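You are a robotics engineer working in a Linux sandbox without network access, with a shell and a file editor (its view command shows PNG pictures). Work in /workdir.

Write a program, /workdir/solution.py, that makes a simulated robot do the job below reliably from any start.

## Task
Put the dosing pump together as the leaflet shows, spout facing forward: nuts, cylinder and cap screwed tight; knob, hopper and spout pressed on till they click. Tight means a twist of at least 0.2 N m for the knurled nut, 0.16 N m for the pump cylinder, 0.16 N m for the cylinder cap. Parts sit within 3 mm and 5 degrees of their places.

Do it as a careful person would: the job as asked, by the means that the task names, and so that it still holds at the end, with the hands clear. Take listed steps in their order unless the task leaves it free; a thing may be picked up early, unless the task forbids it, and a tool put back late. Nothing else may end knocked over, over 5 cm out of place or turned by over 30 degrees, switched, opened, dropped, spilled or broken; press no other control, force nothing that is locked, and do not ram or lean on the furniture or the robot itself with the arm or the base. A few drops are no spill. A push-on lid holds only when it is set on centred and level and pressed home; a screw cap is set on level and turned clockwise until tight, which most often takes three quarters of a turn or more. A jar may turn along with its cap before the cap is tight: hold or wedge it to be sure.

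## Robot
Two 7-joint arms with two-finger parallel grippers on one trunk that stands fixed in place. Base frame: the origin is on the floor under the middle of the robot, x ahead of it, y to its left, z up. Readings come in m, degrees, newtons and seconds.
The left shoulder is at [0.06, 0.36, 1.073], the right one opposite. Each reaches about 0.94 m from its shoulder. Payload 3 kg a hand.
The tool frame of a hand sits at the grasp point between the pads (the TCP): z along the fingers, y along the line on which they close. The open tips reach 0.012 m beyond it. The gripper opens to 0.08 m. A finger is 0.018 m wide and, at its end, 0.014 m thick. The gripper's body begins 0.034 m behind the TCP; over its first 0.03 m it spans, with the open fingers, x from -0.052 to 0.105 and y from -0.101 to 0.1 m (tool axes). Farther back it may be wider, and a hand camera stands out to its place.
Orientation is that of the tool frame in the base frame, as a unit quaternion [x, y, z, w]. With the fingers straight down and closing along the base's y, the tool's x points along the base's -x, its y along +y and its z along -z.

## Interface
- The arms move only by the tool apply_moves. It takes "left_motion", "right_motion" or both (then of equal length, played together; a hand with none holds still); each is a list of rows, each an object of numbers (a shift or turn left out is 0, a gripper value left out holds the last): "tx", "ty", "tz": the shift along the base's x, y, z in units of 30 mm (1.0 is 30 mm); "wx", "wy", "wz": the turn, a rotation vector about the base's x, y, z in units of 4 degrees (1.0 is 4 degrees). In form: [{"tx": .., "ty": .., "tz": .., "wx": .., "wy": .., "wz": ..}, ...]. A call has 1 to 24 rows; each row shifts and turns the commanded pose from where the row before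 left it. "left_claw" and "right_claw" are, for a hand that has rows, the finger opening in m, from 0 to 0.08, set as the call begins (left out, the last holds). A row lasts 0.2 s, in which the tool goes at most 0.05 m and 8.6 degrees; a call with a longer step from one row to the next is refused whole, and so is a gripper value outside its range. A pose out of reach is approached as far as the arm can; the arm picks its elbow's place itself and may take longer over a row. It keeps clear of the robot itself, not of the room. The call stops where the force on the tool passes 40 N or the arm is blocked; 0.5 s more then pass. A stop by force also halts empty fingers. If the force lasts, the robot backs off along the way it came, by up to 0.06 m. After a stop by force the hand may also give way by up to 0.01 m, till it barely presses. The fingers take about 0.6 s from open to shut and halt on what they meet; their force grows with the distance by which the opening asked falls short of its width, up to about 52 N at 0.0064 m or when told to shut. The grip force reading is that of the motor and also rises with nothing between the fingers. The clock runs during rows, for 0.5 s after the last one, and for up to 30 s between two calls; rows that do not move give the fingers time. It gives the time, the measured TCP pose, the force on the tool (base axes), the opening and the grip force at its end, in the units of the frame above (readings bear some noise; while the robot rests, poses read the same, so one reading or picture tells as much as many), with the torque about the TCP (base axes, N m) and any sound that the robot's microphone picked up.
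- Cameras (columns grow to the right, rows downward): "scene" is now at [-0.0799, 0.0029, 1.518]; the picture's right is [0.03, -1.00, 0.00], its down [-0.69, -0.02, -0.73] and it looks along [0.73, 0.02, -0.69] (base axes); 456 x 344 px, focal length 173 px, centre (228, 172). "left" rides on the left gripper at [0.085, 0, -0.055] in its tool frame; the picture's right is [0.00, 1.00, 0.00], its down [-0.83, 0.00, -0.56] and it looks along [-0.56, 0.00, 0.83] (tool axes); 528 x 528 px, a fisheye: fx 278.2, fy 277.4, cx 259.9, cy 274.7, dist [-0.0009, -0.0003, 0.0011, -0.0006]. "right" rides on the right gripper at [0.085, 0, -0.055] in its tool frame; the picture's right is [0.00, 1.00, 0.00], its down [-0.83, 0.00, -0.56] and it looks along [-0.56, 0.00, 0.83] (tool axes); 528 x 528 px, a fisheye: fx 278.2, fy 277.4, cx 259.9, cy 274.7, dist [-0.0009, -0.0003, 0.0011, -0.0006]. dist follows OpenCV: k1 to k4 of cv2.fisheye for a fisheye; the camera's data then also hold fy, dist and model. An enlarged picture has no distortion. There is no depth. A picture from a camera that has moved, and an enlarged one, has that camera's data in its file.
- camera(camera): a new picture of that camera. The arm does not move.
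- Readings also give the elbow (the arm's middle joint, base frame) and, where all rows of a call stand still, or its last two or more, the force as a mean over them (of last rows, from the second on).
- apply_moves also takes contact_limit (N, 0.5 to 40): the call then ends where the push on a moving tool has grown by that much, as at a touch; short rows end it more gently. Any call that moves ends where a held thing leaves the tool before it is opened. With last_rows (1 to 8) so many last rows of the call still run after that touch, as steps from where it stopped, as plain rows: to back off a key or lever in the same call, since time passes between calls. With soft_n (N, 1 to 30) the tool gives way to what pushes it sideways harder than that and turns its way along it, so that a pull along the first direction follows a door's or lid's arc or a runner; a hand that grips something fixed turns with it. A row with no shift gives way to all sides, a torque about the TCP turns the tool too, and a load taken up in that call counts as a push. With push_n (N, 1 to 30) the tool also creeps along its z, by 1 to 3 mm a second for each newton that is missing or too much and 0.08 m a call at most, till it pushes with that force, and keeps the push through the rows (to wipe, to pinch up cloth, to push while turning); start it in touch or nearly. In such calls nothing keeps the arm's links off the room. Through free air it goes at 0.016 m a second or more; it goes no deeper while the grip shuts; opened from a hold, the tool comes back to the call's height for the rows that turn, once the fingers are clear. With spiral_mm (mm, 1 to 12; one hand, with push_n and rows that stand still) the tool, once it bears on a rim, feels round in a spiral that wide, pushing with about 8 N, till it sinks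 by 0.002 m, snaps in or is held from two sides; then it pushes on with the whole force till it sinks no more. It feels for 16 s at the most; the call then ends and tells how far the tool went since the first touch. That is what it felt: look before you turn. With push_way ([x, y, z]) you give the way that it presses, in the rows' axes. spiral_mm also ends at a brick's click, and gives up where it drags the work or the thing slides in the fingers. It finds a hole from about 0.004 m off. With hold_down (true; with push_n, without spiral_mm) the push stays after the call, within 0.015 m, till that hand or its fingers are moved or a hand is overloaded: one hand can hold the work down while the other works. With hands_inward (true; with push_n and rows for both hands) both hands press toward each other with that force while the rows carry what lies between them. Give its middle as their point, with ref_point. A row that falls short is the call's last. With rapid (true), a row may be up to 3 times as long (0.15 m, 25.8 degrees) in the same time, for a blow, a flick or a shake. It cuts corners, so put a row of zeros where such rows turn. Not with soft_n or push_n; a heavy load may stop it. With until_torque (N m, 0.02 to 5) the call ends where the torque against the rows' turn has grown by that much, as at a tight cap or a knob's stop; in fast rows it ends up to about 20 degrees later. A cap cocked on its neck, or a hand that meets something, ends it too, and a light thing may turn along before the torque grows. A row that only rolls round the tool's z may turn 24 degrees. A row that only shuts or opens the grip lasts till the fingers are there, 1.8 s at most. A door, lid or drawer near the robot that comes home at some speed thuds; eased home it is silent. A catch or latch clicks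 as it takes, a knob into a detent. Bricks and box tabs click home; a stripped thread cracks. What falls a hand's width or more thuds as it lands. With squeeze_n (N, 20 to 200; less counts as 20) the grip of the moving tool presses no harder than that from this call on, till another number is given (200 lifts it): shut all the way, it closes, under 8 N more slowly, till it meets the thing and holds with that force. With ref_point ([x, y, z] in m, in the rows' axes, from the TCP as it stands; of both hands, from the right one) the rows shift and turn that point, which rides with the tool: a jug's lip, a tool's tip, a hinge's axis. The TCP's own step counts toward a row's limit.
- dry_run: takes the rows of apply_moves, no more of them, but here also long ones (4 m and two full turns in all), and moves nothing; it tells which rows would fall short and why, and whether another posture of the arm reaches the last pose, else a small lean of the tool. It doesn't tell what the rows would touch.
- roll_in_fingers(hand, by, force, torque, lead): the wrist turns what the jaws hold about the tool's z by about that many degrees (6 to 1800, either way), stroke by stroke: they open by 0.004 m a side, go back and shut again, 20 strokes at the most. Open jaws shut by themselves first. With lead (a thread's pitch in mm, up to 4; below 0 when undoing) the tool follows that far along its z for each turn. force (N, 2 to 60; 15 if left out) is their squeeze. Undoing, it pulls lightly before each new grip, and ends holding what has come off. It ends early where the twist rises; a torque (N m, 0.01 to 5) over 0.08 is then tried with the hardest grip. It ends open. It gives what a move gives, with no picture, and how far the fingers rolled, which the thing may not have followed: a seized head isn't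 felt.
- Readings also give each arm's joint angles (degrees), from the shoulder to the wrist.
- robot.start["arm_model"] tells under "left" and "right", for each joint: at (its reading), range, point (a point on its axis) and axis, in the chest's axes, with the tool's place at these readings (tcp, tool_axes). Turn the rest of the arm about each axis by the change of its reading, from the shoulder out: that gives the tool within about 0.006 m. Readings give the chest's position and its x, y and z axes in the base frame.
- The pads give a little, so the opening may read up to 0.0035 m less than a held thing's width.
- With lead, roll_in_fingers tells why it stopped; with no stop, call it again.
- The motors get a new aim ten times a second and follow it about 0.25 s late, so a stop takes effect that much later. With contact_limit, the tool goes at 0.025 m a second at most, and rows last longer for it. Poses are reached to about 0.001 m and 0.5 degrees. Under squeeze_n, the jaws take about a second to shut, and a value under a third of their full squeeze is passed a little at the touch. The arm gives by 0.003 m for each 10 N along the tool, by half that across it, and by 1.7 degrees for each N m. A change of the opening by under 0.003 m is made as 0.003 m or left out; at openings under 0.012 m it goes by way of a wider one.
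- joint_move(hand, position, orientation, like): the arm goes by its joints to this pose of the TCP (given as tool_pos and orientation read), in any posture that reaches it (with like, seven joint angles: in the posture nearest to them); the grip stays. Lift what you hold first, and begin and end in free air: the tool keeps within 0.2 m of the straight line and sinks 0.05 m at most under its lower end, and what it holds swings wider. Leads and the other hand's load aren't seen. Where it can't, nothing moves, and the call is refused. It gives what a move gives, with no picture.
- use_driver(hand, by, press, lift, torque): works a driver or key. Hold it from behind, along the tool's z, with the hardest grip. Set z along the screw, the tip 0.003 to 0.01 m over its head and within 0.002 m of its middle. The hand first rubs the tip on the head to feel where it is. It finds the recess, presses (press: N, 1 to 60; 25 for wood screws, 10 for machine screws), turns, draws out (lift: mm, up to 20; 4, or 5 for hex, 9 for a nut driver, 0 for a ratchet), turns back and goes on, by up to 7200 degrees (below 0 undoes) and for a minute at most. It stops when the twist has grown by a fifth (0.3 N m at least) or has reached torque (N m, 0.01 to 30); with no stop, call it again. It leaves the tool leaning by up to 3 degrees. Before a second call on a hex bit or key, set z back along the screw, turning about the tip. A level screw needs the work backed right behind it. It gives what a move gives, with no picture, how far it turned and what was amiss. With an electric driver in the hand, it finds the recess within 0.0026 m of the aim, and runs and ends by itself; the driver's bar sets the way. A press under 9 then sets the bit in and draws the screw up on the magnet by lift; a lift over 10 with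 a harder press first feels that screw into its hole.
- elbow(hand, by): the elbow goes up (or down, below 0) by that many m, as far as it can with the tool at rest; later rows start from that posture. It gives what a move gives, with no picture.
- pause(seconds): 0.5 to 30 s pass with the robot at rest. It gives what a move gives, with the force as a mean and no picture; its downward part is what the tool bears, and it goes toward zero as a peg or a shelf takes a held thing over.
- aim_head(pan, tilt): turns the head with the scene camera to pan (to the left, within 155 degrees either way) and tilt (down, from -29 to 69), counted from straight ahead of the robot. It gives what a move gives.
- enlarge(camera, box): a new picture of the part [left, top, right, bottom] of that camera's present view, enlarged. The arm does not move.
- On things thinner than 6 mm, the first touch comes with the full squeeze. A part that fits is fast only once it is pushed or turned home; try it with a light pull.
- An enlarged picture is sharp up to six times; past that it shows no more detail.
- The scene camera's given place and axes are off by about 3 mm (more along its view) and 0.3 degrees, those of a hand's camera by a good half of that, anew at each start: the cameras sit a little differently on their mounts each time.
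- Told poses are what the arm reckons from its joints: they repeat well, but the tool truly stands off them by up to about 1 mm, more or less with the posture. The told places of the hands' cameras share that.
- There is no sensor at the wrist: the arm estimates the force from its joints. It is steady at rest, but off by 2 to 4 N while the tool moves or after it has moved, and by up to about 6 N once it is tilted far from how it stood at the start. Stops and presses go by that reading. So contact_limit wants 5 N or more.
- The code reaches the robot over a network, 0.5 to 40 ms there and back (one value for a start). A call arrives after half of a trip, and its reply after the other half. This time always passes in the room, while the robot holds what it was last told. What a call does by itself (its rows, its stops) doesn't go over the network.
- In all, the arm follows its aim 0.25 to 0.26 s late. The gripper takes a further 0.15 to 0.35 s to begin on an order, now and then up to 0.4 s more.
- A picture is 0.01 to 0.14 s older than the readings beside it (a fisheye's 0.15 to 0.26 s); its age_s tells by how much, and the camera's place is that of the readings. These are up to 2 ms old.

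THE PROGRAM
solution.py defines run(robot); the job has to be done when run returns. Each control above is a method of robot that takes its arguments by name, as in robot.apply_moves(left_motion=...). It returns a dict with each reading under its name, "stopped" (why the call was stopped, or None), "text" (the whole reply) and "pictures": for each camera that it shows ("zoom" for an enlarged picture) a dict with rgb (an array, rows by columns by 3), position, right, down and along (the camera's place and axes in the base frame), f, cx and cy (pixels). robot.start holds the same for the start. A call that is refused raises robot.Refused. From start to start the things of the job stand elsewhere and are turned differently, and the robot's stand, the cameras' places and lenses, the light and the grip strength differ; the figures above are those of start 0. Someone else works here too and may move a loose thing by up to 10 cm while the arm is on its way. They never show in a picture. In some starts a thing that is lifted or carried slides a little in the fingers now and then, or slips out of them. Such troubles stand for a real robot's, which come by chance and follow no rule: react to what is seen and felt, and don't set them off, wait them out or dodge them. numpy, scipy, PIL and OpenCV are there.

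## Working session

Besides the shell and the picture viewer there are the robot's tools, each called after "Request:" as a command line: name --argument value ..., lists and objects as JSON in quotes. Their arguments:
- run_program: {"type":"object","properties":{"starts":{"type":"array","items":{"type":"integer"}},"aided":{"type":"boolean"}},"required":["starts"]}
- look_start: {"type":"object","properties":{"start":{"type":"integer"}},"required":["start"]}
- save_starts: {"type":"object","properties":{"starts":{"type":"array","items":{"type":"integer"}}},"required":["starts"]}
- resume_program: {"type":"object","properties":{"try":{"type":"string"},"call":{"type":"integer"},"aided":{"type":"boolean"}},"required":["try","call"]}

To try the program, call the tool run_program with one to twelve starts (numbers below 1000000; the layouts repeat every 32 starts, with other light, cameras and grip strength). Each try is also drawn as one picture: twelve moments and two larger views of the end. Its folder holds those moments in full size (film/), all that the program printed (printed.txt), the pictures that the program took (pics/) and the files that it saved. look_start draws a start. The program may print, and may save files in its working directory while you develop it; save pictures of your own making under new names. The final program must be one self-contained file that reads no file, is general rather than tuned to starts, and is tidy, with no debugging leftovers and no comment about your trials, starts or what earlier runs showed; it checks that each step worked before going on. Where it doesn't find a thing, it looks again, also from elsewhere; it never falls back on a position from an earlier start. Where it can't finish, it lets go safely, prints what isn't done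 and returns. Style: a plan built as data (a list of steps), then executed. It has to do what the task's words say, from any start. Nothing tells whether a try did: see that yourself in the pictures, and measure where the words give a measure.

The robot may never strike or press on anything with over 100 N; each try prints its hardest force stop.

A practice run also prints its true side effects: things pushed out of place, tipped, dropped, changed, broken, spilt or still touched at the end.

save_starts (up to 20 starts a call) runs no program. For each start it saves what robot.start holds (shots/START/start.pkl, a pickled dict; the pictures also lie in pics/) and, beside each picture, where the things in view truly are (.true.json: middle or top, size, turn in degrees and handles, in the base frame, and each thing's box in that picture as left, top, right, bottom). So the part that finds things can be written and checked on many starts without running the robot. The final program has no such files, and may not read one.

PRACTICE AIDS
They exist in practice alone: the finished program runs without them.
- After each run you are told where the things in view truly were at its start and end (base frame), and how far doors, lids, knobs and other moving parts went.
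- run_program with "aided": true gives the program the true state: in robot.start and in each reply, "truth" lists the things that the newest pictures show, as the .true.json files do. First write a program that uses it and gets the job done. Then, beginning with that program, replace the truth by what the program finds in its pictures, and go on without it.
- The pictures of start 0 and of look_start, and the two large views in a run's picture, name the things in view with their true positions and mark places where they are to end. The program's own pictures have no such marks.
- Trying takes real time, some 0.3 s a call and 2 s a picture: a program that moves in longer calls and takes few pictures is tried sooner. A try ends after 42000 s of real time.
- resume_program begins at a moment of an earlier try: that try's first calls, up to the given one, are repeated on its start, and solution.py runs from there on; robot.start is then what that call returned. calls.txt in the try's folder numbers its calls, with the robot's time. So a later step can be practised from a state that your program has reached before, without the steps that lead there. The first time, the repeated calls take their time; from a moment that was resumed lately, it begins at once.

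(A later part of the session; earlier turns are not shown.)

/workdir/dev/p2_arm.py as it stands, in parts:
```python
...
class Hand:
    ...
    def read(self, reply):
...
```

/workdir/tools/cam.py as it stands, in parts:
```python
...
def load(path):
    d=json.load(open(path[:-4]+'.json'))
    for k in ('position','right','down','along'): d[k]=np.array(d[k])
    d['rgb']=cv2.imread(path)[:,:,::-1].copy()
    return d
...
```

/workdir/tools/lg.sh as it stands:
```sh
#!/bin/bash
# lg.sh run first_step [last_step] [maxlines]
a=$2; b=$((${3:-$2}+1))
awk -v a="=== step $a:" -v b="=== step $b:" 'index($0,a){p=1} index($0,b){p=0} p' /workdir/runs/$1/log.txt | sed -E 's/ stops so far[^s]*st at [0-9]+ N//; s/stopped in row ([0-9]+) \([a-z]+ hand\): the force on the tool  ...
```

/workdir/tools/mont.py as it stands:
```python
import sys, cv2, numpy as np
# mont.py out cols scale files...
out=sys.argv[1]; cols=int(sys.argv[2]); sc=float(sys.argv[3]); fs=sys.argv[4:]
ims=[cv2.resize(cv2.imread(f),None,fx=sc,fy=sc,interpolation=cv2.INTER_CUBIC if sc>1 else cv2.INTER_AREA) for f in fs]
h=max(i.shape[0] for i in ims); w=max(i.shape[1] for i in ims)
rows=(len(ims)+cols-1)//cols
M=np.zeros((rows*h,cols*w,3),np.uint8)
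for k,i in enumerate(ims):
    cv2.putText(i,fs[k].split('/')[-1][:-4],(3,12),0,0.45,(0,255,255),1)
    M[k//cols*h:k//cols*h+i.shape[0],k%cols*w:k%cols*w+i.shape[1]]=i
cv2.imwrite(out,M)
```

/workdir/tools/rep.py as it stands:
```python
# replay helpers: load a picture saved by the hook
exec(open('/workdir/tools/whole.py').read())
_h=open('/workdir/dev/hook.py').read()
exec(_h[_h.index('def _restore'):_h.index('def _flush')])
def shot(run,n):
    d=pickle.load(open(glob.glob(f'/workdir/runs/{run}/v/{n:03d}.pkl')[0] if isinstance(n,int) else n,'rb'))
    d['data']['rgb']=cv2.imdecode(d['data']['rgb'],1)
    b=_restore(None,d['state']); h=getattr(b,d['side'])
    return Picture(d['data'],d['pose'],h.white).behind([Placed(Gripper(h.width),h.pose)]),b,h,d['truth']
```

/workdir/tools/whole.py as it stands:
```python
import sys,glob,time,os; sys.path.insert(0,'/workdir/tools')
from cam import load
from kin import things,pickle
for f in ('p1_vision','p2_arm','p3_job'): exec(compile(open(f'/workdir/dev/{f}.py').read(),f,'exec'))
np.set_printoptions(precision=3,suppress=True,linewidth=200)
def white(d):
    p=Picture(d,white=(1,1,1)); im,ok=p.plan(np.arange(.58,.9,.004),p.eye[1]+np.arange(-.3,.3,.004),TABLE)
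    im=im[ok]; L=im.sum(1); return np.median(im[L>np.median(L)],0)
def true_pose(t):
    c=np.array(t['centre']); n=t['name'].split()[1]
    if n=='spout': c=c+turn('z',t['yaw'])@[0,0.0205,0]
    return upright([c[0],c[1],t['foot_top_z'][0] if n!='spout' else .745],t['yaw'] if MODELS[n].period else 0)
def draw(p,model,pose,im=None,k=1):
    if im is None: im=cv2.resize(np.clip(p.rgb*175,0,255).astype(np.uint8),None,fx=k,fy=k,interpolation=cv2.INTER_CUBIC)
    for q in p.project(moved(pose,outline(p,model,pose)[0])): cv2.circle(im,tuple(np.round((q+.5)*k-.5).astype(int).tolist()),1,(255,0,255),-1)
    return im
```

Request:
run_program --starts '[2,7,12,17]' --aided true

```text
start 2: the program ran to its end; ended at 764 s after 440 calls; force stops 0; side effects: none; picture: runs/042_start2/film.png
truly, at the start (base frame, m): pump stand middle [0.73, 0.05, 0.78], turned -163.0 degrees; valve block middle [0.697, 0.456, 0.76], turned 24.0 degrees; pump gasket middle [0.73, 0.382, 0.758], turned 24.0 degrees; valve cover middle [0.763, 0.308, 0.755], turned 24.0 degrees; valve seat middle [0.72, -0.208, 0.757], turned -90.0 degrees; valve ball middle [0.654, -0.208, 0.753], turned -90.0 degrees; valve seat middle [0.72, -0.284, 0.757], turned -90.0 degrees; valve ball middle [0.654, -0.284, 0.753], turned -90.0 degrees; pump piston middle [0.852, -0.284, 0.795], turned -90.0 degrees; knurled nut middle [0.654, -0.36, 0.754], turned -90.0 degrees; knurled nut middle [0.72, -0.36, 0.754], turned -90.0 degrees; pump cylinder middle [0.852, -0.208, 0.783], turned -90.0 degrees; cylinder cap middle [0.786, -0.208, 0.753], turned -90.0 degrees; piston knob middle [0.786, -0.284, 0.756], turned -90.0 degrees; pump hopper middle [0.852, -0.36, 0.791], turned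 -90.0 degrees; pump spout middle [0.781, -0.374, 0.767], turned 0.0 degrees
truly, at the end (base frame, m): pump stand middle [0.655, -0.026, 0.78], turned -143.0 degrees; valve block middle [0.655, -0.026, 0.769], turned 37.0 degrees; pump gasket middle [0.655, -0.027, 0.785], turned 37.0 degrees; valve cover middle [0.655, -0.027, 0.797], turned -142.0 degrees; valve seat middle [0.698, 0.007, 0.778], turned -72.0 degrees; valve ball middle [0.699, 0.008, 0.78], turned -98.0 degrees; valve seat middle [0.611, -0.059, 0.778], turned -76.0 degrees; valve ball middle [0.611, -0.059, 0.78], turned -67.0 degrees; pump piston middle [0.655, -0.026, 0.862], turned -67.0 degrees; knurled nut middle [0.73, 0.03, 0.824], turned -50.0 degrees; knurled nut middle [0.581, -0.082, 0.824], turned -68.0 degrees; pump cylinder middle [0.655, -0.027, 0.835], turned -64.0 degrees; cylinder cap middle [0.655, -0.027, 0.872], turned -64.0 degrees; piston knob middle [0.655, -0.026, 0.915], turned -65.0 degrees; pump hopper middle [0.852, -0.36, 0.791], turned -90.0 degrees; pump spout middle [0.781, -0.375, 0.767], turned 0.0 degrees
block ok 63s F
seat ok 54s F
seat ok 50s F
ball ok 45s F
gasket ok 104s F
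nut ok 52s F
cap ok 96s F
knob ok 65s F

start 7: the program ran to its end; ended at 542 s after 269 calls; force stops 0; side effects: none; picture: runs/042_start7/film.png
truly, at the start (base frame, m): pump stand middle [0.723, 0.093, 0.78], turned -15.0 degrees; valve block middle [0.677, 0.555, 0.76], turned 0.0 degrees; pump gasket middle [0.676, 0.474, 0.758], turned 0.0 degrees; valve cover middle [0.676, 0.393, 0.755], turned 0.0 degrees; valve seat middle [0.686, -0.105, 0.757], turned -87.0 degrees; valve ball middle [0.62, -0.109, 0.753], turned -87.0 degrees; valve seat middle [0.691, -0.181, 0.757], turned -87.0 degrees; valve ball middle [0.625, -0.185, 0.753], turned -87.0 degrees; pump piston middle [0.822, -0.174, 0.795], turned -87.0 degrees; knurled nut middle [0.629, -0.261, 0.754], turned -87.0 degrees; knurled nut middle [0.695, -0.257, 0.754], turned -87.0 degrees; pump cylinder middle [0.818, -0.098, 0.783], turned -87.0 degrees; cylinder cap middle [0.752, -0.102, 0.753], turned -87.0 degrees; piston knob middle [0.757, -0.177, 0.756], turned -87.0 degrees; pump hopper middle [0.827, -0.25, 0.791], turned -87.0 degrees; pump spout middle [0.757, -0.268, 0.767], turned 3.0 degrees
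truly, at the end (base frame, m): pump stand middle [0.669, 0.087, 0.78], turned -46.0 degrees; valve block middle [0.669, 0.088, 0.769], turned -46.0 degrees; pump gasket middle [0.644, 0.193, 0.755], turned -34.0 degrees; valve cover middle [0.676, 0.393, 0.755], turned 0.0 degrees; valve seat middle [0.631, 0.128, 0.778], turned -168.0 degrees; valve ball middle [0.707, 0.048, 0.78], turned -50.0 degrees; valve seat middle [0.707, 0.049, 0.778], turned -57.0 degrees; valve ball middle [0.631, 0.128, 0.78], turned -58.0 degrees; pump piston middle [0.822, -0.174, 0.795], turned -87.0 degrees; knurled nut middle [0.629, -0.261, 0.754], turned -87.0 degrees; knurled nut middle [0.695, -0.257, 0.754], turned -87.0 degrees; pump cylinder middle [0.818, -0.098, 0.783], turned -87.0 degrees; cylinder cap middle [0.752, -0.102, 0.753], turned -87.0 degrees; piston knob middle [0.756, -0.177, 0.756], turned -87.0 degrees; pump hopper middle [0.827, -0.25, 0.791], turned -87.0 degrees; pump spout middle [0.757, -0.268, 0.767], turned 3.0 degrees
seat ok 152s the seat is not where it was|F
seat ok 62s F
ball ok 56s F
gasket FAILED 142s F|stopped in row 12 (left hand): the held thin|no hand gets at the gasket|no hand gets at the gasket|no hand gets at the gasket|no hand gets at the gasket

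start 12: the program ran to its end; ended at 1094 s after 578 calls; force stops 0; side effects: none; picture: runs/042_start12/film.png
truly, at the start (base frame, m): pump stand middle [0.749, 0.144, 0.78], turned 62.0 degrees; valve block middle [0.724, 0.527, 0.76], turned 4.0 degrees; pump gasket middle [0.73, 0.446, 0.758], turned 4.0 degrees; valve cover middle [0.736, 0.365, 0.755], turned 4.0 degrees; valve seat middle [0.688, -0.086, 0.757], turned -88.0 degrees; valve ball middle [0.622, -0.088, 0.753], turned -88.0 degrees; valve seat middle [0.691, -0.162, 0.757], turned -88.0 degrees; valve ball middle [0.625, -0.164, 0.753], turned -88.0 degrees; pump piston middle [0.823, -0.158, 0.795], turned -88.0 degrees; knurled nut middle [0.627, -0.24, 0.754], turned -88.0 degrees; knurled nut middle [0.693, -0.238, 0.754], turned -88.0 degrees; pump cylinder middle [0.82, -0.082, 0.783], turned -88.0 degrees; cylinder cap middle [0.754, -0.084, 0.753], turned -88.0 degrees; piston knob middle [0.757, -0.16, 0.756], turned -88.0 degrees; pump hopper middle [0.825, -0.234, 0.791], turned -88.0 degrees; pump spout middle [0.755, -0.251, 0.767], turned 2.0 degrees
truly, at the end (base frame, m): pump stand middle [0.649, 0.131, 0.78], turned 129.0 degrees; valve block middle [0.649, 0.131, 0.769], turned -51.0 degrees; pump gasket middle [0.649, 0.131, 0.785], turned -51.0 degrees; valve cover middle [0.649, 0.131, 0.797], turned 129.0 degrees; valve seat middle [0.615, 0.174, 0.778], turned -58.0 degrees; valve ball middle [0.617, -0.091, 0.753], turned -107.0 degrees; valve seat middle [0.684, 0.088, 0.778], turned -70.0 degrees; valve ball middle [0.674, 0.048, 0.762], turned 27.0 degrees; pump piston middle [0.649, 0.132, 0.862], turned -65.0 degrees;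 knurled nut middle [0.707, 0.058, 0.824], turned -62.0 degrees; knurled nut middle [0.591, 0.204, 0.824], turned -50.0 degrees; pump cylinder middle [0.649, 0.131, 0.835], turned -63.0 degrees; cylinder cap middle [0.649, 0.131, 0.872], turned -62.0 degrees; piston knob middle [0.649, 0.132, 0.915], turned -152.0 degrees; pump hopper middle [0.822, -0.233, 0.791], turned -87.0 degrees; pump spout middle [0.752, -0.252, 0.767], turned 4.0 degrees
seat ok 52s F
ball FAILED 161s F|the ball is not at its place|the fingers met something on the way to the |the fingers met something on the way to the |the fingers met something on the way to the |the ball is not where it was
ball FAILED 152s the ball is not where it was|the fingers met something on the way to the |the fingers met something on the way to the |the fingers met something on the way to the |the ball is not where it was|the fingers met something on the way to the 
gasket ok 72s F
nut ok 57s F
cap ok 100s F
knob ok 227s F|the fingers met something on the way to the |the fingers met something on the way to the

start 17: the program ran to its end; ended at 334 s after 189 calls; force stops 0; side effects: none; picture: runs/042_start17/film.png
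truly, at the start (base frame, m): pump stand middle [0.681, 0.011, 0.78], turned -27.0 degrees; valve block middle [0.753, 0.433, 0.76], turned -21.0 degrees; pump gasket middle [0.725, 0.357, 0.758], turned -21.0 degrees; valve cover middle [0.696, 0.281, 0.755], turned -21.0 degrees; valve seat middle [0.677, -0.203, 0.757], turned -91.0 degrees; valve ball middle [0.611, -0.202, 0.753], turned -91.0 degrees; valve seat middle [0.675, -0.279, 0.757], turned -91.0 degrees; valve ball middle [0.609, -0.278, 0.753], turned -91.0 degrees; pump piston middle [0.807, -0.282, 0.795], turned -91.0 degrees; knurled nut middle [0.608, -0.354, 0.754], turned -91.0 degrees; knurled nut middle [0.674, -0.355, 0.754], turned -91.0 degrees; pump cylinder middle [0.809, -0.206, 0.783], turned -91.0 degrees; cylinder cap middle [0.743, -0.205, 0.753], turned -91.0 degrees; piston knob middle [0.741, -0.281, 0.756], turned -91.0 degrees; pump hopper middle [0.806, -0.358, 0.791], turned -91.0 degrees; pump spout middle [0.735, -0.371, 0.767], turned -1.0 degrees
truly, at the end (base frame, m): pump stand middle [0.681, 0.011, 0.78], turned -27.0 degrees; valve block middle [0.682, 0.012, 0.769], turned -27.0 degrees; pump gasket middle [0.721, 0.324, 0.754], turned -21.0 degrees; valve cover middle [0.696, 0.281, 0.755], turned -21.0 degrees; valve seat middle [0.731, -0.014, 0.778], turned -47.0 degrees; valve ball middle [0.633, 0.037, 0.78], turned -70.0 degrees; valve seat middle [0.632, 0.037, 0.778], turned -59.0 degrees; valve ball middle [0.731, -0.014, 0.78], turned 18.0 degrees; pump piston middle [0.807, -0.282, 0.795], turned -91.0 degrees; knurled nut middle [0.608, -0.354, 0.754], turned -91.0 degrees; knurled nut middle [0.674, -0.355, 0.754], turned -91.0 degrees;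 pump cylinder middle [0.809, -0.206, 0.783], turned -91.0 degrees; cylinder cap middle [0.743, -0.205, 0.753], turned -91.0 degrees; piston knob middle [0.741, -0.281, 0.756], turned -91.0 degrees; pump hopper middle [0.806, -0.358, 0.791], turned -91.0 degrees; pump spout middle [0.735, -0.371, 0.767], turned -1.0 degrees
seat ok 50s F
ball ok 44s F
ball ok 47s F
gasket FAILED 104s F|no hand gets at the gasket|no hand gets at the gasket|no hand gets at the gasket|no hand gets at the gasket|no hand gets at the gasket
```

```bash
cd /workdir && cut -c1-200 /tmp/a.txt; W=170 tools/lg.sh 042_start12 5 5 400 | grep -v "fit stray ball x1" | head -75
```

```text
0 s15 seat t90 table (0.65,-0.13) ok t39 cpu11.1  [mv seat t90 r l16 w22 k0 set=17]
1 s13 nut t180 tray (0.67,-0.31) ok t83 cpu35.6  [mv nut t180 r l-45 w2 k0 set=23] [mv nut t114 r l-24 w16 k0 set=18] [mv nut t90 r l25 w16 k0 set=4]
2 s3 cap t90 tray (0.77,-0.14) ok t59 cpu16.5  [mv cap t90 r l0 w17 k0 set=18] [mv cap t90 r l31 w17 k0 set=2]
3 s8 knob t180 tray (0.81,-0.05) ok t77 cpu29.3  [mv knob t180 r l20 w6 k0 set=25] [mv knob t114 r l24 w16 k0 set=18] [mv knob t90 r l25 w16 k0 set=3]
4 s19 seat t90 table (0.71,-0.06) ok t65 cpu24.1  [mv seat t90 r l5 w22 k0 set=22] [mv seat t90 l l25 w22 k0 set=3]
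5 s7 nut t90 tray (0.64,-0.23) ok t34 cpu26.2  [mv nut t90 r l-35 w16 k0 set=8]
6 s8 cap t180 tray (0.71,-0.07) ok t59 cpu22.5  [mv cap t180 l l30 w-1 k0 set=22] [mv cap t98 l l28 w17 k0 set=3]
7 s5 knob t180 tray (0.77,-0.30) ok t80 cpu26.3  [mv knob t180 r l-45 w6 k0 set=23] [mv knob t114 r l-29 w16 k0 set=17] [mv knob t90 r l-40 w16 k0 set=5]
8 s22 seat t90 tray (0.71,-0.23) ok t33 cpu58.7  [mv seat t90 r l16 w22 k0 set=31] [mv seat t90 r l16 w22 k0 set=31] [mv seat t90 r l20 w22 k0 set=3] [mv seat t0 r l0 w22 k0 set=-0] [mv seat t90 r l16
9 s14 nut t90 tray (0.71,-0.18) ok t69 cpu44.3  [mv nut t90 r l-0 w16 k0 set=18] [mv nut t90 l l25 w16 k0 set=3]
10 s25 cap t90 stand (0.77,0.02) ok t43 cpu2.8 reach4 gap4 ground2 [mv cap t90 r l17 w17 k0 set=46]
11 s30 knob t0 stand (0.66,0.01) ok t16 cpu1.4 
12 s22 seat t90 table (0.63,-0.16) ok t36 cpu11.2  [mv seat t90 r l15 w22 k0 set=6]
13 s14 nut t180 tray (0.68,-0.29) ok t73 cpu33.0  [mv nut t180 r l25 w2 k0 set=23] [mv nut t114 r l24 w16 k0 set=18] [mv nut t90 r l25 w16 k0 set=3]
14 s7 cap t90 tray (0.65,-0.10) ok t38 cpu28.8  [mv cap t90 l l30 w17 k0 set=2]
15 s12 knob t90 tray (0.70,-0.07) ok t35 cpu8.3  [mv knob t90 r l20 w16 k0 set=5]
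16 s16 seat t90 tray (0.70,-0.18) ok t41 cpu11.5  [mv seat t90 r l10 w22 k0 set=7]
17 s25 nut t0 tray (0.72,-0.22) ok t16 cpu0.8 
18 s14 cap t0 tray (0.78,-0.17) ok t18 cpu0.9 
19 s6 knob t180 stand (0.69,0.00) ok t65 cpu20.1 gap0 [mv knob t180 r l40 w6 k0 set=26] [mv knob t98 r l23 w16 k0 set=7]
20 s2 seat t90 table (0.72,-0.13) ok t55 cpu12.2  [mv seat t90 r l0 w22 k0 set=41] [mv seat t90 r l0 w22 k0 set=41] [mv seat t90 r l0 w22 k0 set=41] [mv seat t90 r l0 w22 k0 set=41] [mv seat t90 r l25
21 s2 nut t90 tray (0.65,-0.35) ok t38 cpu22.2  [mv nut t90 r l30 w16 k0 set=4]
22 s0 cap t0 tray (0.80,-0.21) ok t17 cpu0.6 
23 s14 knob t0 tray (0.74,-0.18) ok t17 cpu0.9 
24 s2 seat t90 tray (0.73,-0.22) ok t37 cpu16.4  [mv seat t90 r l25 w22 k0 set=3]
25 s20 nut t0 tray (0.65,-0.27) ok t16 cpu0.9 
26 s30 cap t90 tray (0.82,-0.10) ok t42 cpu13.5  [mv cap t90 r l31 w17 k0 set=3]
27 s26 knob t180 tray (0.76,-0.20) ok t81 cpu37.8  [mv knob t180 r l-45 w6 k0 set=23] [mv knob t114 r l-24 w16 k0 set=18] [mv knob t90 r l25 w16 k0 set=4]
103 === step 5: setting the ball in on the IN side   cpu 40 wall 226
103 plan mount ball tilt 0 cost 1.0
104 R r20 dt5.3  [500.1,-419.6,1000.1] y62 l-0 q7 -73 F [0.0,-0.3,0.6] T-0.18 w32.5
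105 L r22 dt4.9 claw: 0.0356 [625.7,-162.9,808.5] y-75 l-0 q7 -24 F [-0.8,-1.8,0.4] T0.08 w36.1
p38 107 fit ball sup 0.72 col 0.81 m 30 at [624.2,-163.9,745.0] yaw 0.0 tilt 0.0 shift [-1.7,-0.1,-0.0] | err [-0.8,0.1] z -0.0 yaw 0.0
107 L r1 dt1.0  [624.2,-163.7,795.0] y-75 l-0 q7 -23 F [-0.9,-2.2,1.1] T0.12 w36.1
108 L r2 dt1.7 cl: 8 [624.1,-163.7,764.4] y-75 l-0 q7 -24 F [0.1,-2.1,1.0] T0.11 w36.1
109 L r2 dt2.2 sq: 20,claw: 0.0 [624.1,-163.8,764.5] y-75 l-0 q7 -24 F [0.0,-2.0,1.0] T0.12 w14.3
110 L r3 dt1.1  [623.7,-163.7,784.2] y-75 l-0 q7 -23 F [0.5,-1.8,0.0] T-0.03 w14.3
111 L r8 dt2.1  [663.1,3.9,845.8] y-60 l-0 q7 -20 F [-1.3,-2.2,0.3] T-0.05 w14.3
112 L r4 dt1.3 claw: 0.0303 [676.9,60.3,845.9] y-55 l-0 q7 -20 F [-1.3,-2.1,-0.1] T0.06 w30.5
112 >>> Setback in setting the ball in on the IN side: FORCED DROP
113 L r3 dt2.8 claw: 0.0 [676.9,60.3,845.8] y-55 l-0 q7 -20 F [-1.3,-2.1,-0.2] T0.04 w0.0
114 L r1 dt0.9 claw: 0.012 [676.9,60.3,845.8] y-55 l-0 q7 -20 F [-1.2,-1.9,-0.1] T0.05 w12.0
115 L r3 dt2.1 cl: 20 [676.8,61.0,876.0] y-55 l-0 q7 -20 F [-1.3,-0.4,-0.6] T-0.10 w12.0
116 L r8 dt2.3 claw: 0.08 [682.9,88.9,817.5] y-5 l-0 q7 23 F [0.2,-0.7,0.6] T0.07 w79.8
p39 117 fit stand sup 0.77 col 0.97 m 149 at [647.7,130.6,739.7] yaw 129.5 tilt 0.0 shift [-1.6,-0.8,-0.3] | err [-1.3,-0.4] z -0.3 yaw 0.5
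p40 118 fit stand sup 0.77 col 0.94 m 149 at [647.6,129.9,739.6] yaw 129.4 tilt 0.0 shift [-0.1,-0.7,-0.4] | err [-1.4,-1.1] z -0.4 yaw 0.4
120 L r14 dt4.1 claw: 0.08 [682.2,87.6,817.0] y-100 l0 q7 -62 F [-1.1,-0.9,0.3] T0.01 w79.8
p42 121 fit stand sup 0.78 col 0.83 m 180 at [648.2,130.8,739.9] yaw 129.1 tilt 0.0 shift [0.5,0.9,-0.1] | err [-0.8,-0.2] z -0.1 yaw 0.1
p43 122 fit stand sup 0.79 col 0.86 m 183 at [648.2,130.6,739.9] yaw 129.0 tilt 0.0 shift [0.1,-0.2,-0.1] | err [-0.8,-0.4] z -0.1 yaw 0.0
123 >>> Setback in setting the ball in on the IN side: the ball is not at its place
124 L r1 dt1.5 claw: 0.08 [682.3,87.6,817.0] y-100 l0 q7 -62 F [-0.9,-1.1,0.3] T0.01 w79.8
125 L r3 dt2.2 cl: 20 [682.3,87.7,847.1] y-100 l0 q7 -62 F [-1.0,-1.0,0.1] T0.00 w79.8
126 L r11 dt2.8 claw: 0.08 [682.3,88.4,844.8] y-45 l-0 q7 -13 F [-0.5,-0.2,0.2] T0.06 w79.8
128 L r17 dt4.0 claw: 0.08 [682.4,88.7,845.3] y-150 l-0 q7 -108 F [-1.2,-0.3,0.1] T-0.06 w79.8
p46 129 fit stray ball x2 m [0,-3,-4] sup 0.00 mid [713.0,94.0,760.0] tilt 0 | err [39.0,46.0,-2.0] tilt 128 cpu 0.8
130 L r23 dt6.0 claw: 0.08 [642.4,88.5,1010.1] y0 l0 q7 29 F [-1.2,-0.6,-0.8] T-0.09 w79.8
135 L r8 dt3.7 claw: 0.08 [669.6,50.6,812.8] y0 l0 q7 35 F [-0.9,-0.7,1.6] T0.08 w79.8
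137 L r24 dt5.5 claw: 0.08 [669.2,50.0,812.7] y-150 l0 q7 -101 F [-0.7,-0.7,0.4] T0.04 w79.8
138 L r1 dt0.7 claw: 0.08 [669.4,50.3,813.2] y-150 l0 q7 -101 F [-0.8,-0.7,0.3] T0.04 w79.8
p52 139 fit stray ball x2 m [9,0,-2] sup 0.56 col 0.58 mid [670.0,48.0,767.0] tilt 0 | err [-4.0,0.0,5.0] tilt 128 cpu 0.6
139 plan mount ball tilt 0 cost 23.4
139 plan move ball tilt 0 at [670.0,48.0,767.0] cost 16.2 right lean 0 heading 45 waist 18 skew 0 set_down cpu 0.5
140 L r17 dt5.8  [499.8,419.8,1000.4] y-115 l0 q7 -136 F [1.1,-1.9,0.8] T0.02 w79.8
141 R r20 dt4.5 claw: 0.0266 [669.5,48.4,822.0] y45 l0 q7 -0 F [0.2,0.9,-0.8] T0.05 w26.6
p53 143 fit ball sup 0.66 col 0.35 m 12 at [672.0,45.1,758.6] yaw 0.1 tilt 0.0 shift [2.1,-3.2,-0.0] | err [-2.0,-2.9] z 10.6 yaw 0.0 tilt 128
143 R r1 dt0.9  [672.5,45.9,822.0] y45 l0 q7 -0 F [0.4,1.5,-0.6] T0.07 w26.6
144 R r2 dt1.9 cl: 8 [672.1,45.0,796.0] y45 l0 q7 -0 F [-0.2,1.3,1.4] T-0.04 w26.6 STOP-contact r2
144 >>> Setback in setting the ball in on the IN side: the fingers met something on the way to the ball
145 R r1 dt0.9 claw: 0.0386 [672.1,45.0,796.0] y45 l0 q7 -0 F [-0.1,1.3,1.1] T-0.03 w38.6
146 R r3 dt2.1 cl: 20 [672.3,45.3,826.5] y45 l0 q7 -1 F [-1.4,1.1,-1.2] T-0.28 w38.6
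147 R r9 dt2.4 claw: 0.08 [672.0,46.1,813.7] y0 l0 q7 40 F [0.8,-0.1,-0.1] T-0.12 w80.1
149 R r24 dt5.4 claw: 0.08 [671.6,45.6,813.4] y150 l-0 q7 -98 F [-0.2,0.7,0.4] T-0.06 w80.1
150 R r1 dt0.8 claw: 0.08 [671.6,45.6,813.5] y150 l-0 q7 -98 F [-0.3,0.8,0.2] T-0.06 w80.1
p55 151 fit stray ball x2 m [26,0,0] sup 0.79 col 0.71 mid [675.0,48.0,762.0] tilt 0 | err [1.0,-0.0,-0.0] tilt 128 cpu 1.0
151 plan mount ball tilt 0 cost 52.8
151 plan move ball tilt 0 at [675.0,48.0,762.0] cost 42.6 left lean -20 heading 45 waist 18 skew 0 set_down cpu 0.6
151 plan move ball tilt 0 at [675.0,48.0,762.0] cost 42.6 left lean -20 heading 45 waist 18 skew 0 set_down cpu 0.5
152 R r20 dt7.2  [499.6,-419.7,1000.3] y109 l0 q7 -128 F [0.1,0.9,0.0] T-0.03 w80.1
153 L r23 dt5.2 claw: 0.0266 [674.7,48.4,817.7] y45 l-20 q7 73 F [-1.2,-1.6,0.4] T-0.05 w28.0
p56 155 fit ball sup 0.80 col 0.55 m 30 at [674.3,47.5,753.7] yaw -0.0 tilt 0.0 shift [-0.7,-0.3,-0.0] | err [0.3,-0.5] z 5.7 yaw 0.0 tilt 128
155 L r1 dt0.8  [674.0,47.3,817.6] y45 l-20 q7 73 F [-1.1,-1.4,0.5] T-0.01 w28.0
156 L r2 dt2.1 cl: 8 [673.6,46.7,789.9] y45 l-20 q7 73 F [-1.7,-2.6,2.9] T0.07 w28.0 STOP-contact r2
156 >>> Setback in setting the ball in on the IN side: the fingers met something on the way to the ball
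157 L r1 dt1.1 claw: 0.04 [673.4,47.2,790.4] y45 l-20 q7 72 F [-4.3,-3.2,3.9] T-0.02 w39.8
158 L r3 dt2.1 cl: 20 [673.6,48.0,820.1] y45 l-20 q7 73 F [-2.5,-1.7,0.8] T0.05 w39.8
159 L r12 dt3.1 claw: 0.08 [674.8,49.0,812.5] y-15 l-0 q7 32 F [-1.6,-1.4,0.3] T-0.01 w79.8
161 L r24 dt5.4 claw: 0.08 [673.9,47.4,813.2] y180 l0 q7 -123 F [-0.5,-1.4,0.8] T-0.02 w79.8
162 L r1 dt0.7 claw: 0.08 [673.9,47.4,813.3] y180 l0 q7 -123 F [-0.3,-1.4,0.7] T-0.02 w79.8
p58 163 fit stray ball x2 m [6,0,0] sup 0.42 col 0.56 mid [667.0,51.0,769.0] tilt 0 | err [-7.0,3.0,7.0] tilt 128 cpu 0.9
164 L r24 dt6.4 claw: 0.08 [636.2,47.7,1002.6] y-7 l0 q7 36 F [-0.4,-1.3,-1.1] T0.04 w79.8
165 L r3 dt1.1 claw: 0.08 [633.7,47.8,1009.9] y-0 l0 q7 42 F [-0.8,-1.2,1.0] T0.07 w79.8
170 L r8 dt3.6 claw: 0.08 [670.6,48.2,813.1] y-15 l0 q7 33 F [-1.5,-2.0,0.4] T0.09 w79.8
172 L r24 dt5.5 claw: 0.08 [669.9,48.7,813.6] y-180 l-0 q7 -123 F [-1.3,-0.7,-0.8] T-0.06 w79.8
173 L r1 dt0.7 claw: 0.08 [669.9,48.7,813.6] y-180 l-0 q7 -122 F [-1.3,-0.8,-0.9] T-0.06 w79.8
p64 174 fit stray ball x2 m [23,0,0] sup 0.79 col 0.86 mid [674.0,48.0,761.0] tilt 0 | err [0.0,-0.0,-1.0] tilt 128 cpu 0.9
174 plan mount ball tilt 0 cost 54.3
174 plan move ball tilt 0 at [674.0,48.0,761.0] cost 45.7 left lean -20 heading 45 waist 18 skew 0 set_down cpu 0.7
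174 plan move ball tilt 0 at [674.0,48.0,761.0] cost 45.7 left lean -20 heading 45 waist 18 skew 0 set_down cpu 0.4
175 L r24 dt8.2 claw: 0.0266 [673.8,47.8,847.9] y-7 l-15 q7 32 F [-1.0,-0.8,0.7] T0.08 w28.3
176 L r10 dt2.6 claw: 0.0266 [674.4,47.5,817.0] y45 l-20 q7 73 F [-1.5,-1.3,2.4] T-0.07 w28.3
p65 178 fit ball sup 0.78 col 0.50 m 26 at [674.0,47.3,753.3] yaw 0.0 tilt 0.0 shift [-0.4,-0.3,0.0] | err [0.0,-0.7] z 5.3 yaw 0.0 tilt 128
178 L r1 dt0.8  [673.3,47.5,816.9] y45 l-20 q7 73 F [-1.1,-0.7,2.3] T0.02 w28.3
179 L r2 dt2.1 cl: 8 [673.4,46.1,789.5] y45 l-20 q7 73 F [-1.3,-0.9,3.2] T0.03 w28.3 STOP-contact r2
```

```bash
cd /workdir && cat > /tmp/s.py <<'E'
exec(open('/workdir/tools/rep.py').read())
import sys
def raw(run,n,out):
    d=pickle.load(open(f'/workdir/runs/{run}/v/{n:03d}.pkl','rb')); cv2.imwrite(out,cv2.imdecode(d['data']['rgb'],1)[:,:,::-1])
E
grep -n "fit stray gasket\|plan m.* gasket" runs/042_start7/log.txt runs/042_start17/log.txt | cut -c1-220 | head -20; grep -n "picture" runs/042_start7/log.txt | tail -3;  grep -n "picture" runs/042_start17/log.txt | tail -3; python3 tools/mont.py /tmp/m.png 3 1 runs/042_start12/v/054.jpg runs/042_start12/v/055.jpg runs/042_start12/v/056.jpg $(ls runs/042_start7/v/*.jpg | tail -2) $(ls runs/042_start17/v/*.jpg | tail -1)
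```

```text
runs/042_start7/log.txt:301:[ 206  384.5] plan mount gasket tilt 0 cost 0.4
runs/042_start7/log.txt:320:[ 222  415.8]     fit stray gasket x2 m [361, 111, 94] sup 0.88 col 1.00 mid [673.0, 435.0, 763.0] tilt 10 | err [1.0, -0.0, 0.0] tilt 10 cpu 5.0
runs/042_start7/log.txt:321:[ 222  415.8] plan mount gasket tilt 10 cost 11.2
runs/042_start7/log.txt:347:[ 243  461.4]     fit stray gasket x1 m [392, 101] sup 0.94 col 1.00 mid [646.0, 192.0, 754.0] tilt 1 | err [2.0, -1.0, -1.0] tilt 0 cpu 2.6
runs/042_start7/log.txt:352:[ 247  471.5]     fit stray gasket x2 m [365, 89, 79] sup 0.91 col 1.00 mid [645.0, 192.0, 755.0] tilt 1 | err [1.0, -1.0, 0.0] tilt 0 cpu 6.0
runs/042_start7/log.txt:353:[ 247  471.5] plan mount gasket tilt 0 cost 5723.0
runs/042_start7/log.txt:354:[ 247  471.5] plan move gasket tilt 0 at [645.0, 192.0, 755.0] cost inf None cpu 0.0
runs/042_start7/log.txt:363:[ 254  489.0]     fit stray gasket x2 m [324, 47, 42] sup 0.85 col 1.00 mid [645.0, 192.0, 755.0] tilt 1 | err [1.0, -1.0, 0.0] tilt 0 cpu 8.8
runs/042_start7/log.txt:364:[ 254  489.0] plan mount gasket tilt 0 cost 5651.8
runs/042_start7/log.txt:365:[ 254  489.0] plan move gasket tilt 0 at [645.0, 192.0, 755.0] cost inf None cpu 0.0
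runs/042_start7/log.txt:373:[ 260  509.5]     fit stray gasket x2 m [371, 100, 91] sup 0.92 col 1.00 mid [645.0, 192.0, 755.0] tilt 1 | err [1.0, -1.0, 0.0] tilt 0 cpu 6.3
runs/042_start7/log.txt:374:[ 260  509.5] plan mount gasket tilt 0 cost 5612.9
runs/042_start7/log.txt:375:[ 260  509.5] plan move gasket tilt 0 at [645.0, 192.0, 755.0] cost inf None cpu 0.0
runs/042_start7/log.txt:383:[ 266  526.8]     fit stray gasket x2 m [354, 353, 61] sup 0.91 col 1.00 mid [645.0, 192.0, 755.0] tilt 1 | err [1.0, -1.0, 0.0] tilt 0 cpu 9.0
runs/042_start7/log.txt:384:[ 266  526.8] plan mount gasket tilt 0 cost 5693.4
runs/042_start7/log.txt:385:[ 266  526.8] plan move gasket tilt 0 at [645.0, 192.0, 755.0] cost inf None cpu 0.0
runs/042_start17/log.txt:221:[ 144  218.9] plan mount gasket tilt 0 cost 0.4
runs/042_start17/log.txt:240:[ 160  250.2]     fit stray gasket x2 m [319, 26, 25] sup 0.89 col 0.75 mid [721.0, 324.0, 753.0] tilt 19 | err [0.0, -0.0, -1.0] tilt 17 cpu 7.7
runs/042_start17/log.txt:241:[ 160  250.2] plan mount gasket tilt 19 cost 5193.7
runs/042_start17/log.txt:242:[ 160  250.2] plan move gasket tilt 19 at [721.0, 324.0, 753.0] cost inf None cpu 0.0
372:[ 260  509.5] picture 78 left closeup f123
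380:[ 264  522.8] picture 79 left closeup f162
382:[ 266  526.8] picture 80 left closeup f123
274:[ 180  304.5] picture 58 left closeup f123
283:[ 184  318.4] picture 59 left closeup f123
285:[ 186  322.5] picture 60 left closeup f123
```

View /tmp/m.png

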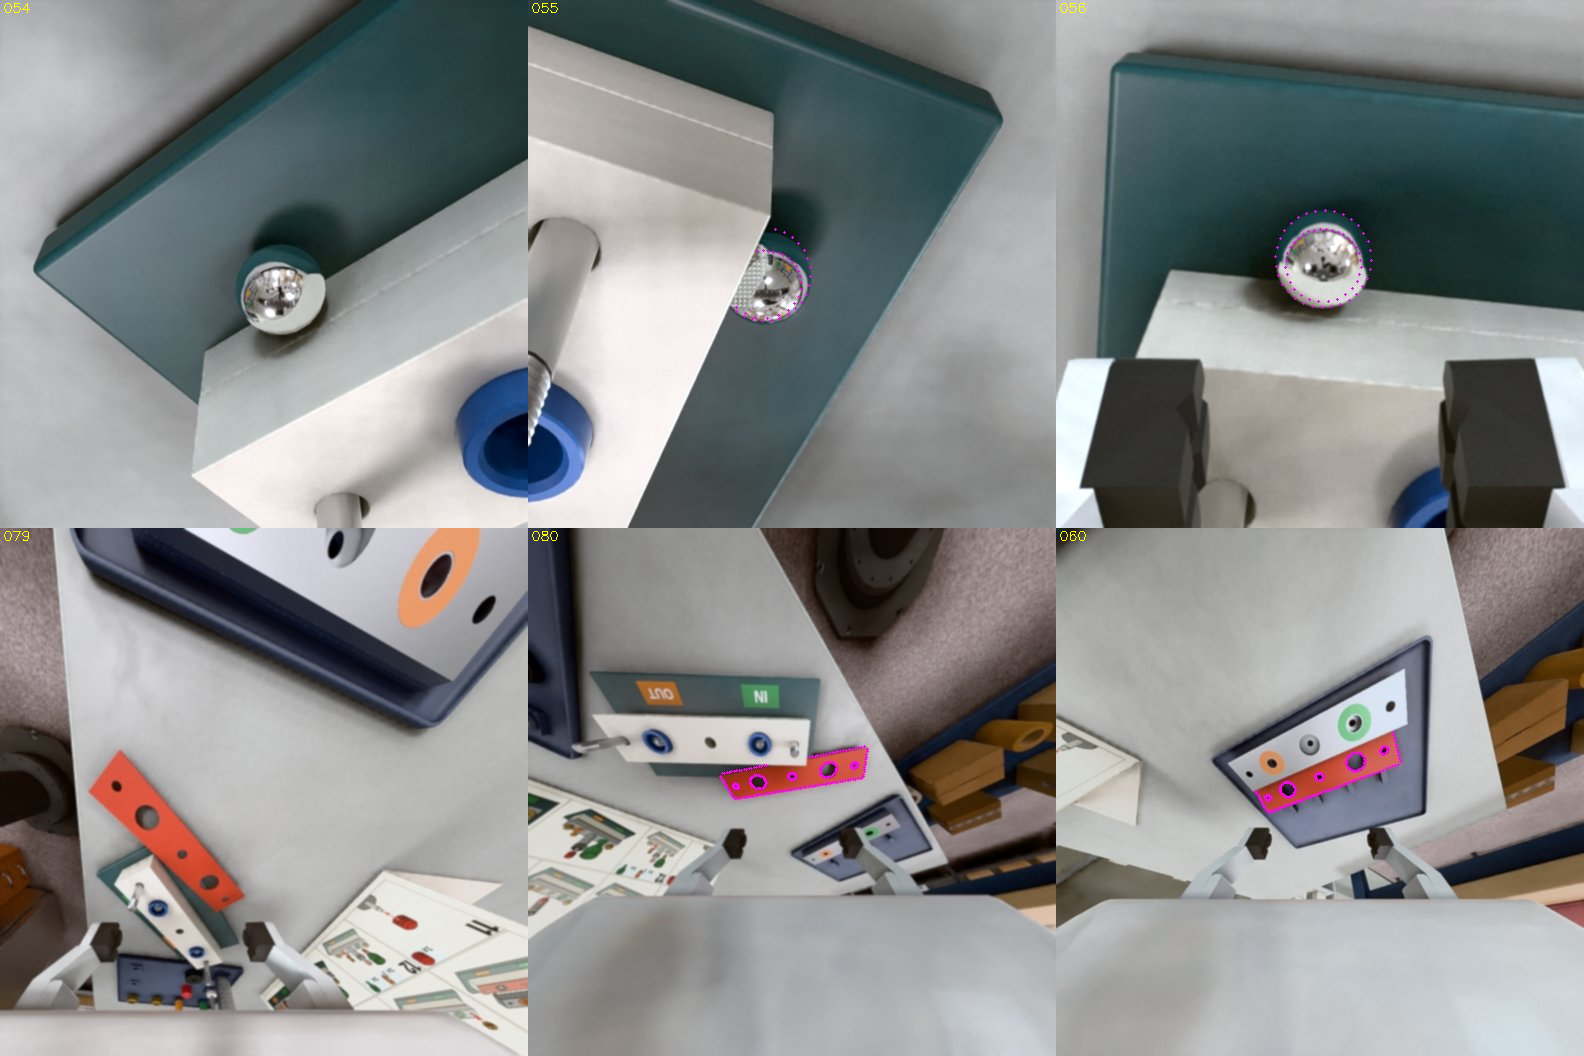

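```bash
cd /workdir && W=170 tools/lg.sh 042_start7 7 7 400 | sed -n 14,36p; echo; W=170 tools/lg.sh 042_start12 14 14 400 | grep -v "x1 m" | sed -n 12,75p | grep -v "claw: 0.08 "; grep -n "^def resting" -A12 dev/p1_vision.py; grep -n "^def levelled" -A8 dev/p1_vision.py;  grep -n "^def erected" -A8 dev/p1_vision.py
```

```text
217 L r1 dt1.1 claw: 0.012 [669.9,416.3,845.6] y-7 l0 q7 -23 F [-0.3,1.1,-0.9] T-0.04 w12.0
218 L r3 dt2.1 cl: 20 [670.1,416.5,875.8] y-7 l0 q7 -22 F [-0.6,0.7,-1.6] T-0.13 w12.0
219 L r11 dt2.8 claw: 0.08 [670.2,416.3,865.6] y-60 l-0 q7 -70 F [-1.6,2.6,0.4] T-0.06 w80.1
221 L r20 dt4.7 claw: 0.08 [670.1,416.0,865.2] y75 l0 q7 52 F [-1.8,0.5,-0.3] T-0.02 w80.1
p68 222 fit stray gasket x2 m [361,111,94] sup 0.88 col 1.00 mid [673.0,435.0,763.0] tilt 10 | err [1.0,-0.0,0.0] tilt 10 cpu 5.0
222 plan mount gasket tilt 10 cost 11.2
223 L r14 dt8.4 claw: 0.0594 [674.0,434.7,875.2] y-3 l0 q7 -29 F [-1.4,1.8,-2.6] T0.03 w61.0
p69 225 fit gasket sup 0.91 col 0.99 m 372 at [673.6,434.1,762.0] yaw 176.8 tilt 9.8 shift [0.3,-0.2,-0.0] | err [1.6,-0.6] z 5.0 yaw -0.2 tilt 10
225 L r2 dt1.0  [674.2,438.6,819.3] y-3 l0 q7 -32 F [-1.4,1.9,-0.7] T-0.03 w61.0
226 L r2 dt2.4 cl: 8 [674.2,436.3,775.1] y-3 l0 q7 -35 F [-1.3,3.0,0.8] T0.04 w61.0
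227 L r2 dt1.9 sq: 20,claw: 0.0 [674.2,436.3,775.0] y-3 l0 q7 -35 F [-1.1,2.9,0.6] T0.02 w47.0
228 L r3 dt1.1  [674.2,436.1,795.1] y-3 l0 q7 -34 F [-0.6,1.5,-2.2] T-0.15 w47.0
229 L r16 dt2.8  [635.0,141.8,848.5] y-37 l0 q7 -23 F [0.0,1.5,-0.9] T-0.03 w35.8 stopped in row 12 (left hand): the held thing left the tool
229 >>> Setback in setting the gasket in: stopped in row 12 (left hand): the held thing left the tool
230 L r3 dt1.1 claw: 0.0 [634.6,141.3,848.4] y-37 l0 q7 -23 F [-2.7,0.7,-1.6] T-0.01 w14.3
231 L r3 dt2.1 cl: 20 [634.7,141.0,878.4] y-37 l0 q7 -22 F [-1.6,2.4,-2.4] T-0.15 w0.0
231 set down gasket
232 L r9 dt3.1  [737.4,255.6,832.6] y0 l0 q7 -2 F [0.0,1.4,-0.1] T0.05 w0.0
233 L r6 dt1.8  [737.5,255.9,788.4] y-0 l-0 q7 -2 F [-2.3,2.4,-1.8] T0.00 w0.0
234 L r3 dt2.1 cl: 8 [737.4,255.5,752.5] y-0 l-0 q7 -3 F [-1.2,2.9,1.0] T-0.01 w0.0
235 L r1 dt1.2 claw: 0.012 [737.3,255.5,752.5] y-0 l-0 q7 -3 F [-0.9,2.5,-0.6] T-0.01 w12.0
236 L r2 dt0.9  [737.7,256.0,794.9] y-0 l-0 q7 -3 F [-2.1,-0.5,-1.8] T-0.20 w12.0
237 L r7 dt1.9  [737.7,256.0,794.8] y-0 l-0 q7 -3 F [-2.2,2.6,0.4] T-0.03 w12.0

481 R r3 dt2.8 claw: 0.0 [720.6,-63.0,942.6] y98 l0 q7 -59 F [1.0,1.4,0.9] T-0.09 w0.0
482 R r1 dt1.1 claw: 0.012 [720.6,-63.0,942.6] y98 l0 q7 -59 F [1.3,1.3,0.8] T-0.07 w12.0
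483 R r3 dt2.1 cl: 20 [720.6,-62.6,972.6] y98 l0 q7 -60 F [0.0,1.6,0.1] T-0.07 w12.0
p157 497 fit stray knob x2 m [82,81,81] sup 0.81 col 0.99 mid [824.0,-53.0,758.0] tilt 90 | err [1.0,-0.0,0.0] tilt 90 cpu 7.5
497 plan mount knob tilt 90 cost inf
497 plan move knob tilt 90 at [824.0,-53.0,758.0] cost 106.7 right lean -0 heading 89 waist 16 skew 0 set_down cpu 1.7
498 R r9 dt11.4 claw: 0.0367 [823.8,-48.0,818.8] y89 l0 q7 -50 F [-0.6,0.7,-0.9] T-0.09 w36.7
p158 500 fit knob sup 0.82 col 0.93 m 88 at [823.3,-63.8,758.3] yaw -0.8 tilt 90.0 shift [-0.2,0.2,-0.1] | err [0.4,0.2] z 18.3 yaw 0.0 tilt 90
500 R r1 dt0.9  [816.5,-47.7,816.6] y89 l-0 q7 -49 F [-0.1,1.6,0.3] T-0.03 w36.7
501 R r2 dt2.3 cl: 8 [819.6,-47.4,772.9] y89 l-0 q7 -50 F [0.2,2.0,0.9] T0.02 w36.7
501 >>> Setback in setting the knob in,pressing it on: the fingers met something on the way to the knob
502 R r1 dt1.1 claw: 0.0487 [820.4,-47.6,774.1] y89 l0 q7 -50 F [1.8,2.7,3.0] T0.00 w48.4
503 R r3 dt2.2 cl: 20 [820.8,-47.6,804.1] y89 l-0 q7 -49 F [-0.7,1.1,-0.9] T-0.06 w48.7
p160 507 fit stray knob x2 m [85,11,4] sup 0.84 col 0.99 mid [822.0,-52.0,758.0] tilt 90 | err [0.0,-0.0,0.0] tilt 90 cpu 6.8
507 plan mount knob tilt 90 cost inf
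507 plan move knob tilt 90 at [822.0,-52.0,758.0] cost 121.6 right lean 0 heading 89 waist 16 skew -0 set_down cpu 2.1
508 R r15 dt12.5 claw: 0.0367 [822.6,-47.6,819.0] y89 l-0 q7 -50 F [-1.4,1.3,0.7] T0.06 w37.8
p161 510 fit knob sup 0.80 col 1.00 m 86 at [822.5,-63.3,758.3] yaw 8.8 tilt 89.9 shift [0.1,0.2,0.0] | err [0.6,-0.3] z 17.3 yaw 0.0 tilt 90
510 R r1 dt0.9  [815.9,-46.9,815.0] y89 l-0 q7 -49 F [0.1,0.7,0.2] T0.08 w37.8
511 R r2 dt2.5 cl: 8 [819.2,-46.8,772.7] y89 l-0 q7 -50 F [0.0,0.5,2.3] T0.00 w37.8 STOP-contact r2
511 >>> Setback in setting the knob in,pressing it on: the fingers met something on the way to the knob
512 R r1 dt1.0 claw: 0.0498 [819.4,-46.9,774.2] y89 l-0 q7 -50 F [2.6,0.6,3.9] T0.02 w49.3
513 R r3 dt2.1 cl: 20 [818.8,-47.4,803.9] y89 l-0 q7 -50 F [0.6,0.6,1.0] T-0.02 w49.8
p163 517 fit stray knob x2 m [87,83,3] sup 0.86 col 0.99 mid [821.0,-52.0,758.0] tilt 90 | err [0.0,-0.0,0.0] tilt 90 cpu 5.4
517 plan mount knob tilt 90 cost inf
517 plan move knob tilt 90 at [821.0,-52.0,758.0] cost 65.6 right lean 25 heading 90 waist 16 skew -0 set_down cpu 0.6
518 R r14 dt9.3 claw: 0.0367 [821.0,-47.3,817.4] y89 l25 q7 -72 F [-1.1,0.6,0.0] T-0.17 w35.6
p164 520 fit knob sup 0.76 col 0.82 m 84 at [821.3,-63.1,757.9] yaw 16.1 tilt 89.8 shift [0.2,0.2,-0.0] | err [0.3,-0.1] z 15.9 yaw 0.0 tilt 90
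520 R r1 dt0.8  [820.8,-52.1,812.4] y89 l25 q7 -72 F [-0.6,2.1,0.8] T-0.16 w35.6
521 R r2 dt2.4 cl: 8 [821.6,-51.5,767.2] y89 l25 q7 -74 F [-1.6,1.5,2.9] T-0.19 w35.6
522 R r2 dt1.7 sq: 30,claw: 0.0 [821.2,-51.9,766.9] y89 l25 q7 -74 F [-0.2,1.5,0.3] T-0.19 w24.9
523 R r3 dt1.1  [821.0,-51.7,786.7] y89 l25 q7 -73 F [-0.2,2.0,-0.9] T-0.18 w24.9
523 set down knob
524 R r16 dt4.2  [694.6,-175.9,847.4] y180 l0 q7 -139 F [0.5,1.5,0.6] T-0.10 w24.9
525 R r6 dt1.7  [695.2,-176.0,802.3] y180 l17 q7 -147 F [0.0,0.8,-0.4] T-0.03 w24.9
526 R r3 dt2.2 cl: 8 [695.0,-176.4,766.4] y180 l17 q7 -147 F [-0.2,0.0,0.0] T-0.12 w24.9
527 R r1 dt0.9 claw: 0.0369 [695.0,-176.4,766.4] y180 l17 q7 -147 F [0.0,-0.1,0.0] T-0.14 w36.7
528 R r3 dt1.1  [701.3,-176.5,827.6] y180 l17 q7 -148 F [-0.1,0.9,-2.8] T-0.02 w36.7
529 R r5 dt1.6  [701.4,-176.4,827.5] y180 l0 q7 -139 F [-0.4,1.7,0.6] T0.05 w36.7
529 is down [707.0,-176.0,759.0] tilt 98
p166 534 fit stray knob x2 m [102,102,14] sup 0.87 col 0.99 mid [698.0,-171.0,757.0] tilt 89 | err [0.0,0.0,-1.0] tilt 90 cpu 8.9
534 plan mount knob tilt 89 cost inf
534 plan move knob tilt 89 at [698.0,-171.0,757.0] cost 2.4 right lean 24 heading -0 waist 16 skew -0 set_down cpu 15.4
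535 R r5 dt25.9 claw: 0.0367 [692.7,-171.0,817.7] y-0 l24 q7 45 F [-0.5,1.7,-0.6] T-0.35 w44.8
p167 537 fit knob sup 0.92 col 0.99 m 114 at [710.8,-171.5,757.6] yaw 94.0 tilt 89.4 shift [1.6,-0.5,0.3] | err [1.8,-0.5] z 14.6 yaw 0.0 tilt 90
537 R r1 dt1.4  [693.2,-171.5,805.7] y-0 l24 q7 45 F [0.5,1.1,2.1] T-0.16 w35.8
538 R r2 dt2.3 cl: 8 [693.3,-171.9,760.8] y-0 l24 q7 47 F [-0.2,0.5,1.7] T-0.12 w35.8
539 R r2 dt1.7 sq: 30,claw: 0.0 [693.3,-171.7,760.8] y-0 l24 q7 47 F [0.2,0.2,1.7] T-0.11 w24.9
540 R r3 dt1.1  [693.1,-171.9,780.5] y-0 l24 q7 46 F [-0.9,2.2,0.9] T-0.23 w24.9
540 set down knob
541 R r16 dt4.7  [716.6,-135.4,846.0] y90 l-0 q7 -52 F [-1.1,1.4,-0.5] T-0.01 w24.9
729:def resting(model, place, rotation):
730-    """The pose in which the model, so turned, rests on a floor with its middle over this place."""
731-    pose = frame(rotation=rotation)
732-    return frame(place - np.r_[middle_of(model, pose)[:2], lowest(model, pose)], rotation)
733-
734-
735-def erected(model, pose):
736-    """The pose, set upright about the model's middle."""
737-    return upright(middle_of(model, pose) - UP * model.height / 2, yaw_of(pose))
738-
739-
740-def stray_guesses(picture, model, area, floor):
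741-    """The likeliest poses within area of a model that may stand, lean, lie or be upside down."""
56:def levelled(pose):
57-    return upright(pose[:3, 3], yaw_of(pose))
58-
59-
60-def tilt_of(pose):
61-    return float(np.degrees(np.arccos(np.clip(pose[2, 2], -1, 1))))
62-
63-
64-def wrapped(degrees, period=360.0):
735:def erected(model, pose):
736-    """The pose, set upright about the model's middle."""
737-    return upright(middle_of(model, pose) - UP * model.height / 2, yaw_of(pose))
738-
739-
740-def stray_guesses(picture, model, area, floor):
741-    """The likeliest poses within area of a model that may stand, lean, lie or be upside down."""
742-    place = np.r_[np.mean(area, 1), floor(np.mean(area, 1))]
743-    poses = [seen.pose for seen in detect(picture, model, area, floor)]
```

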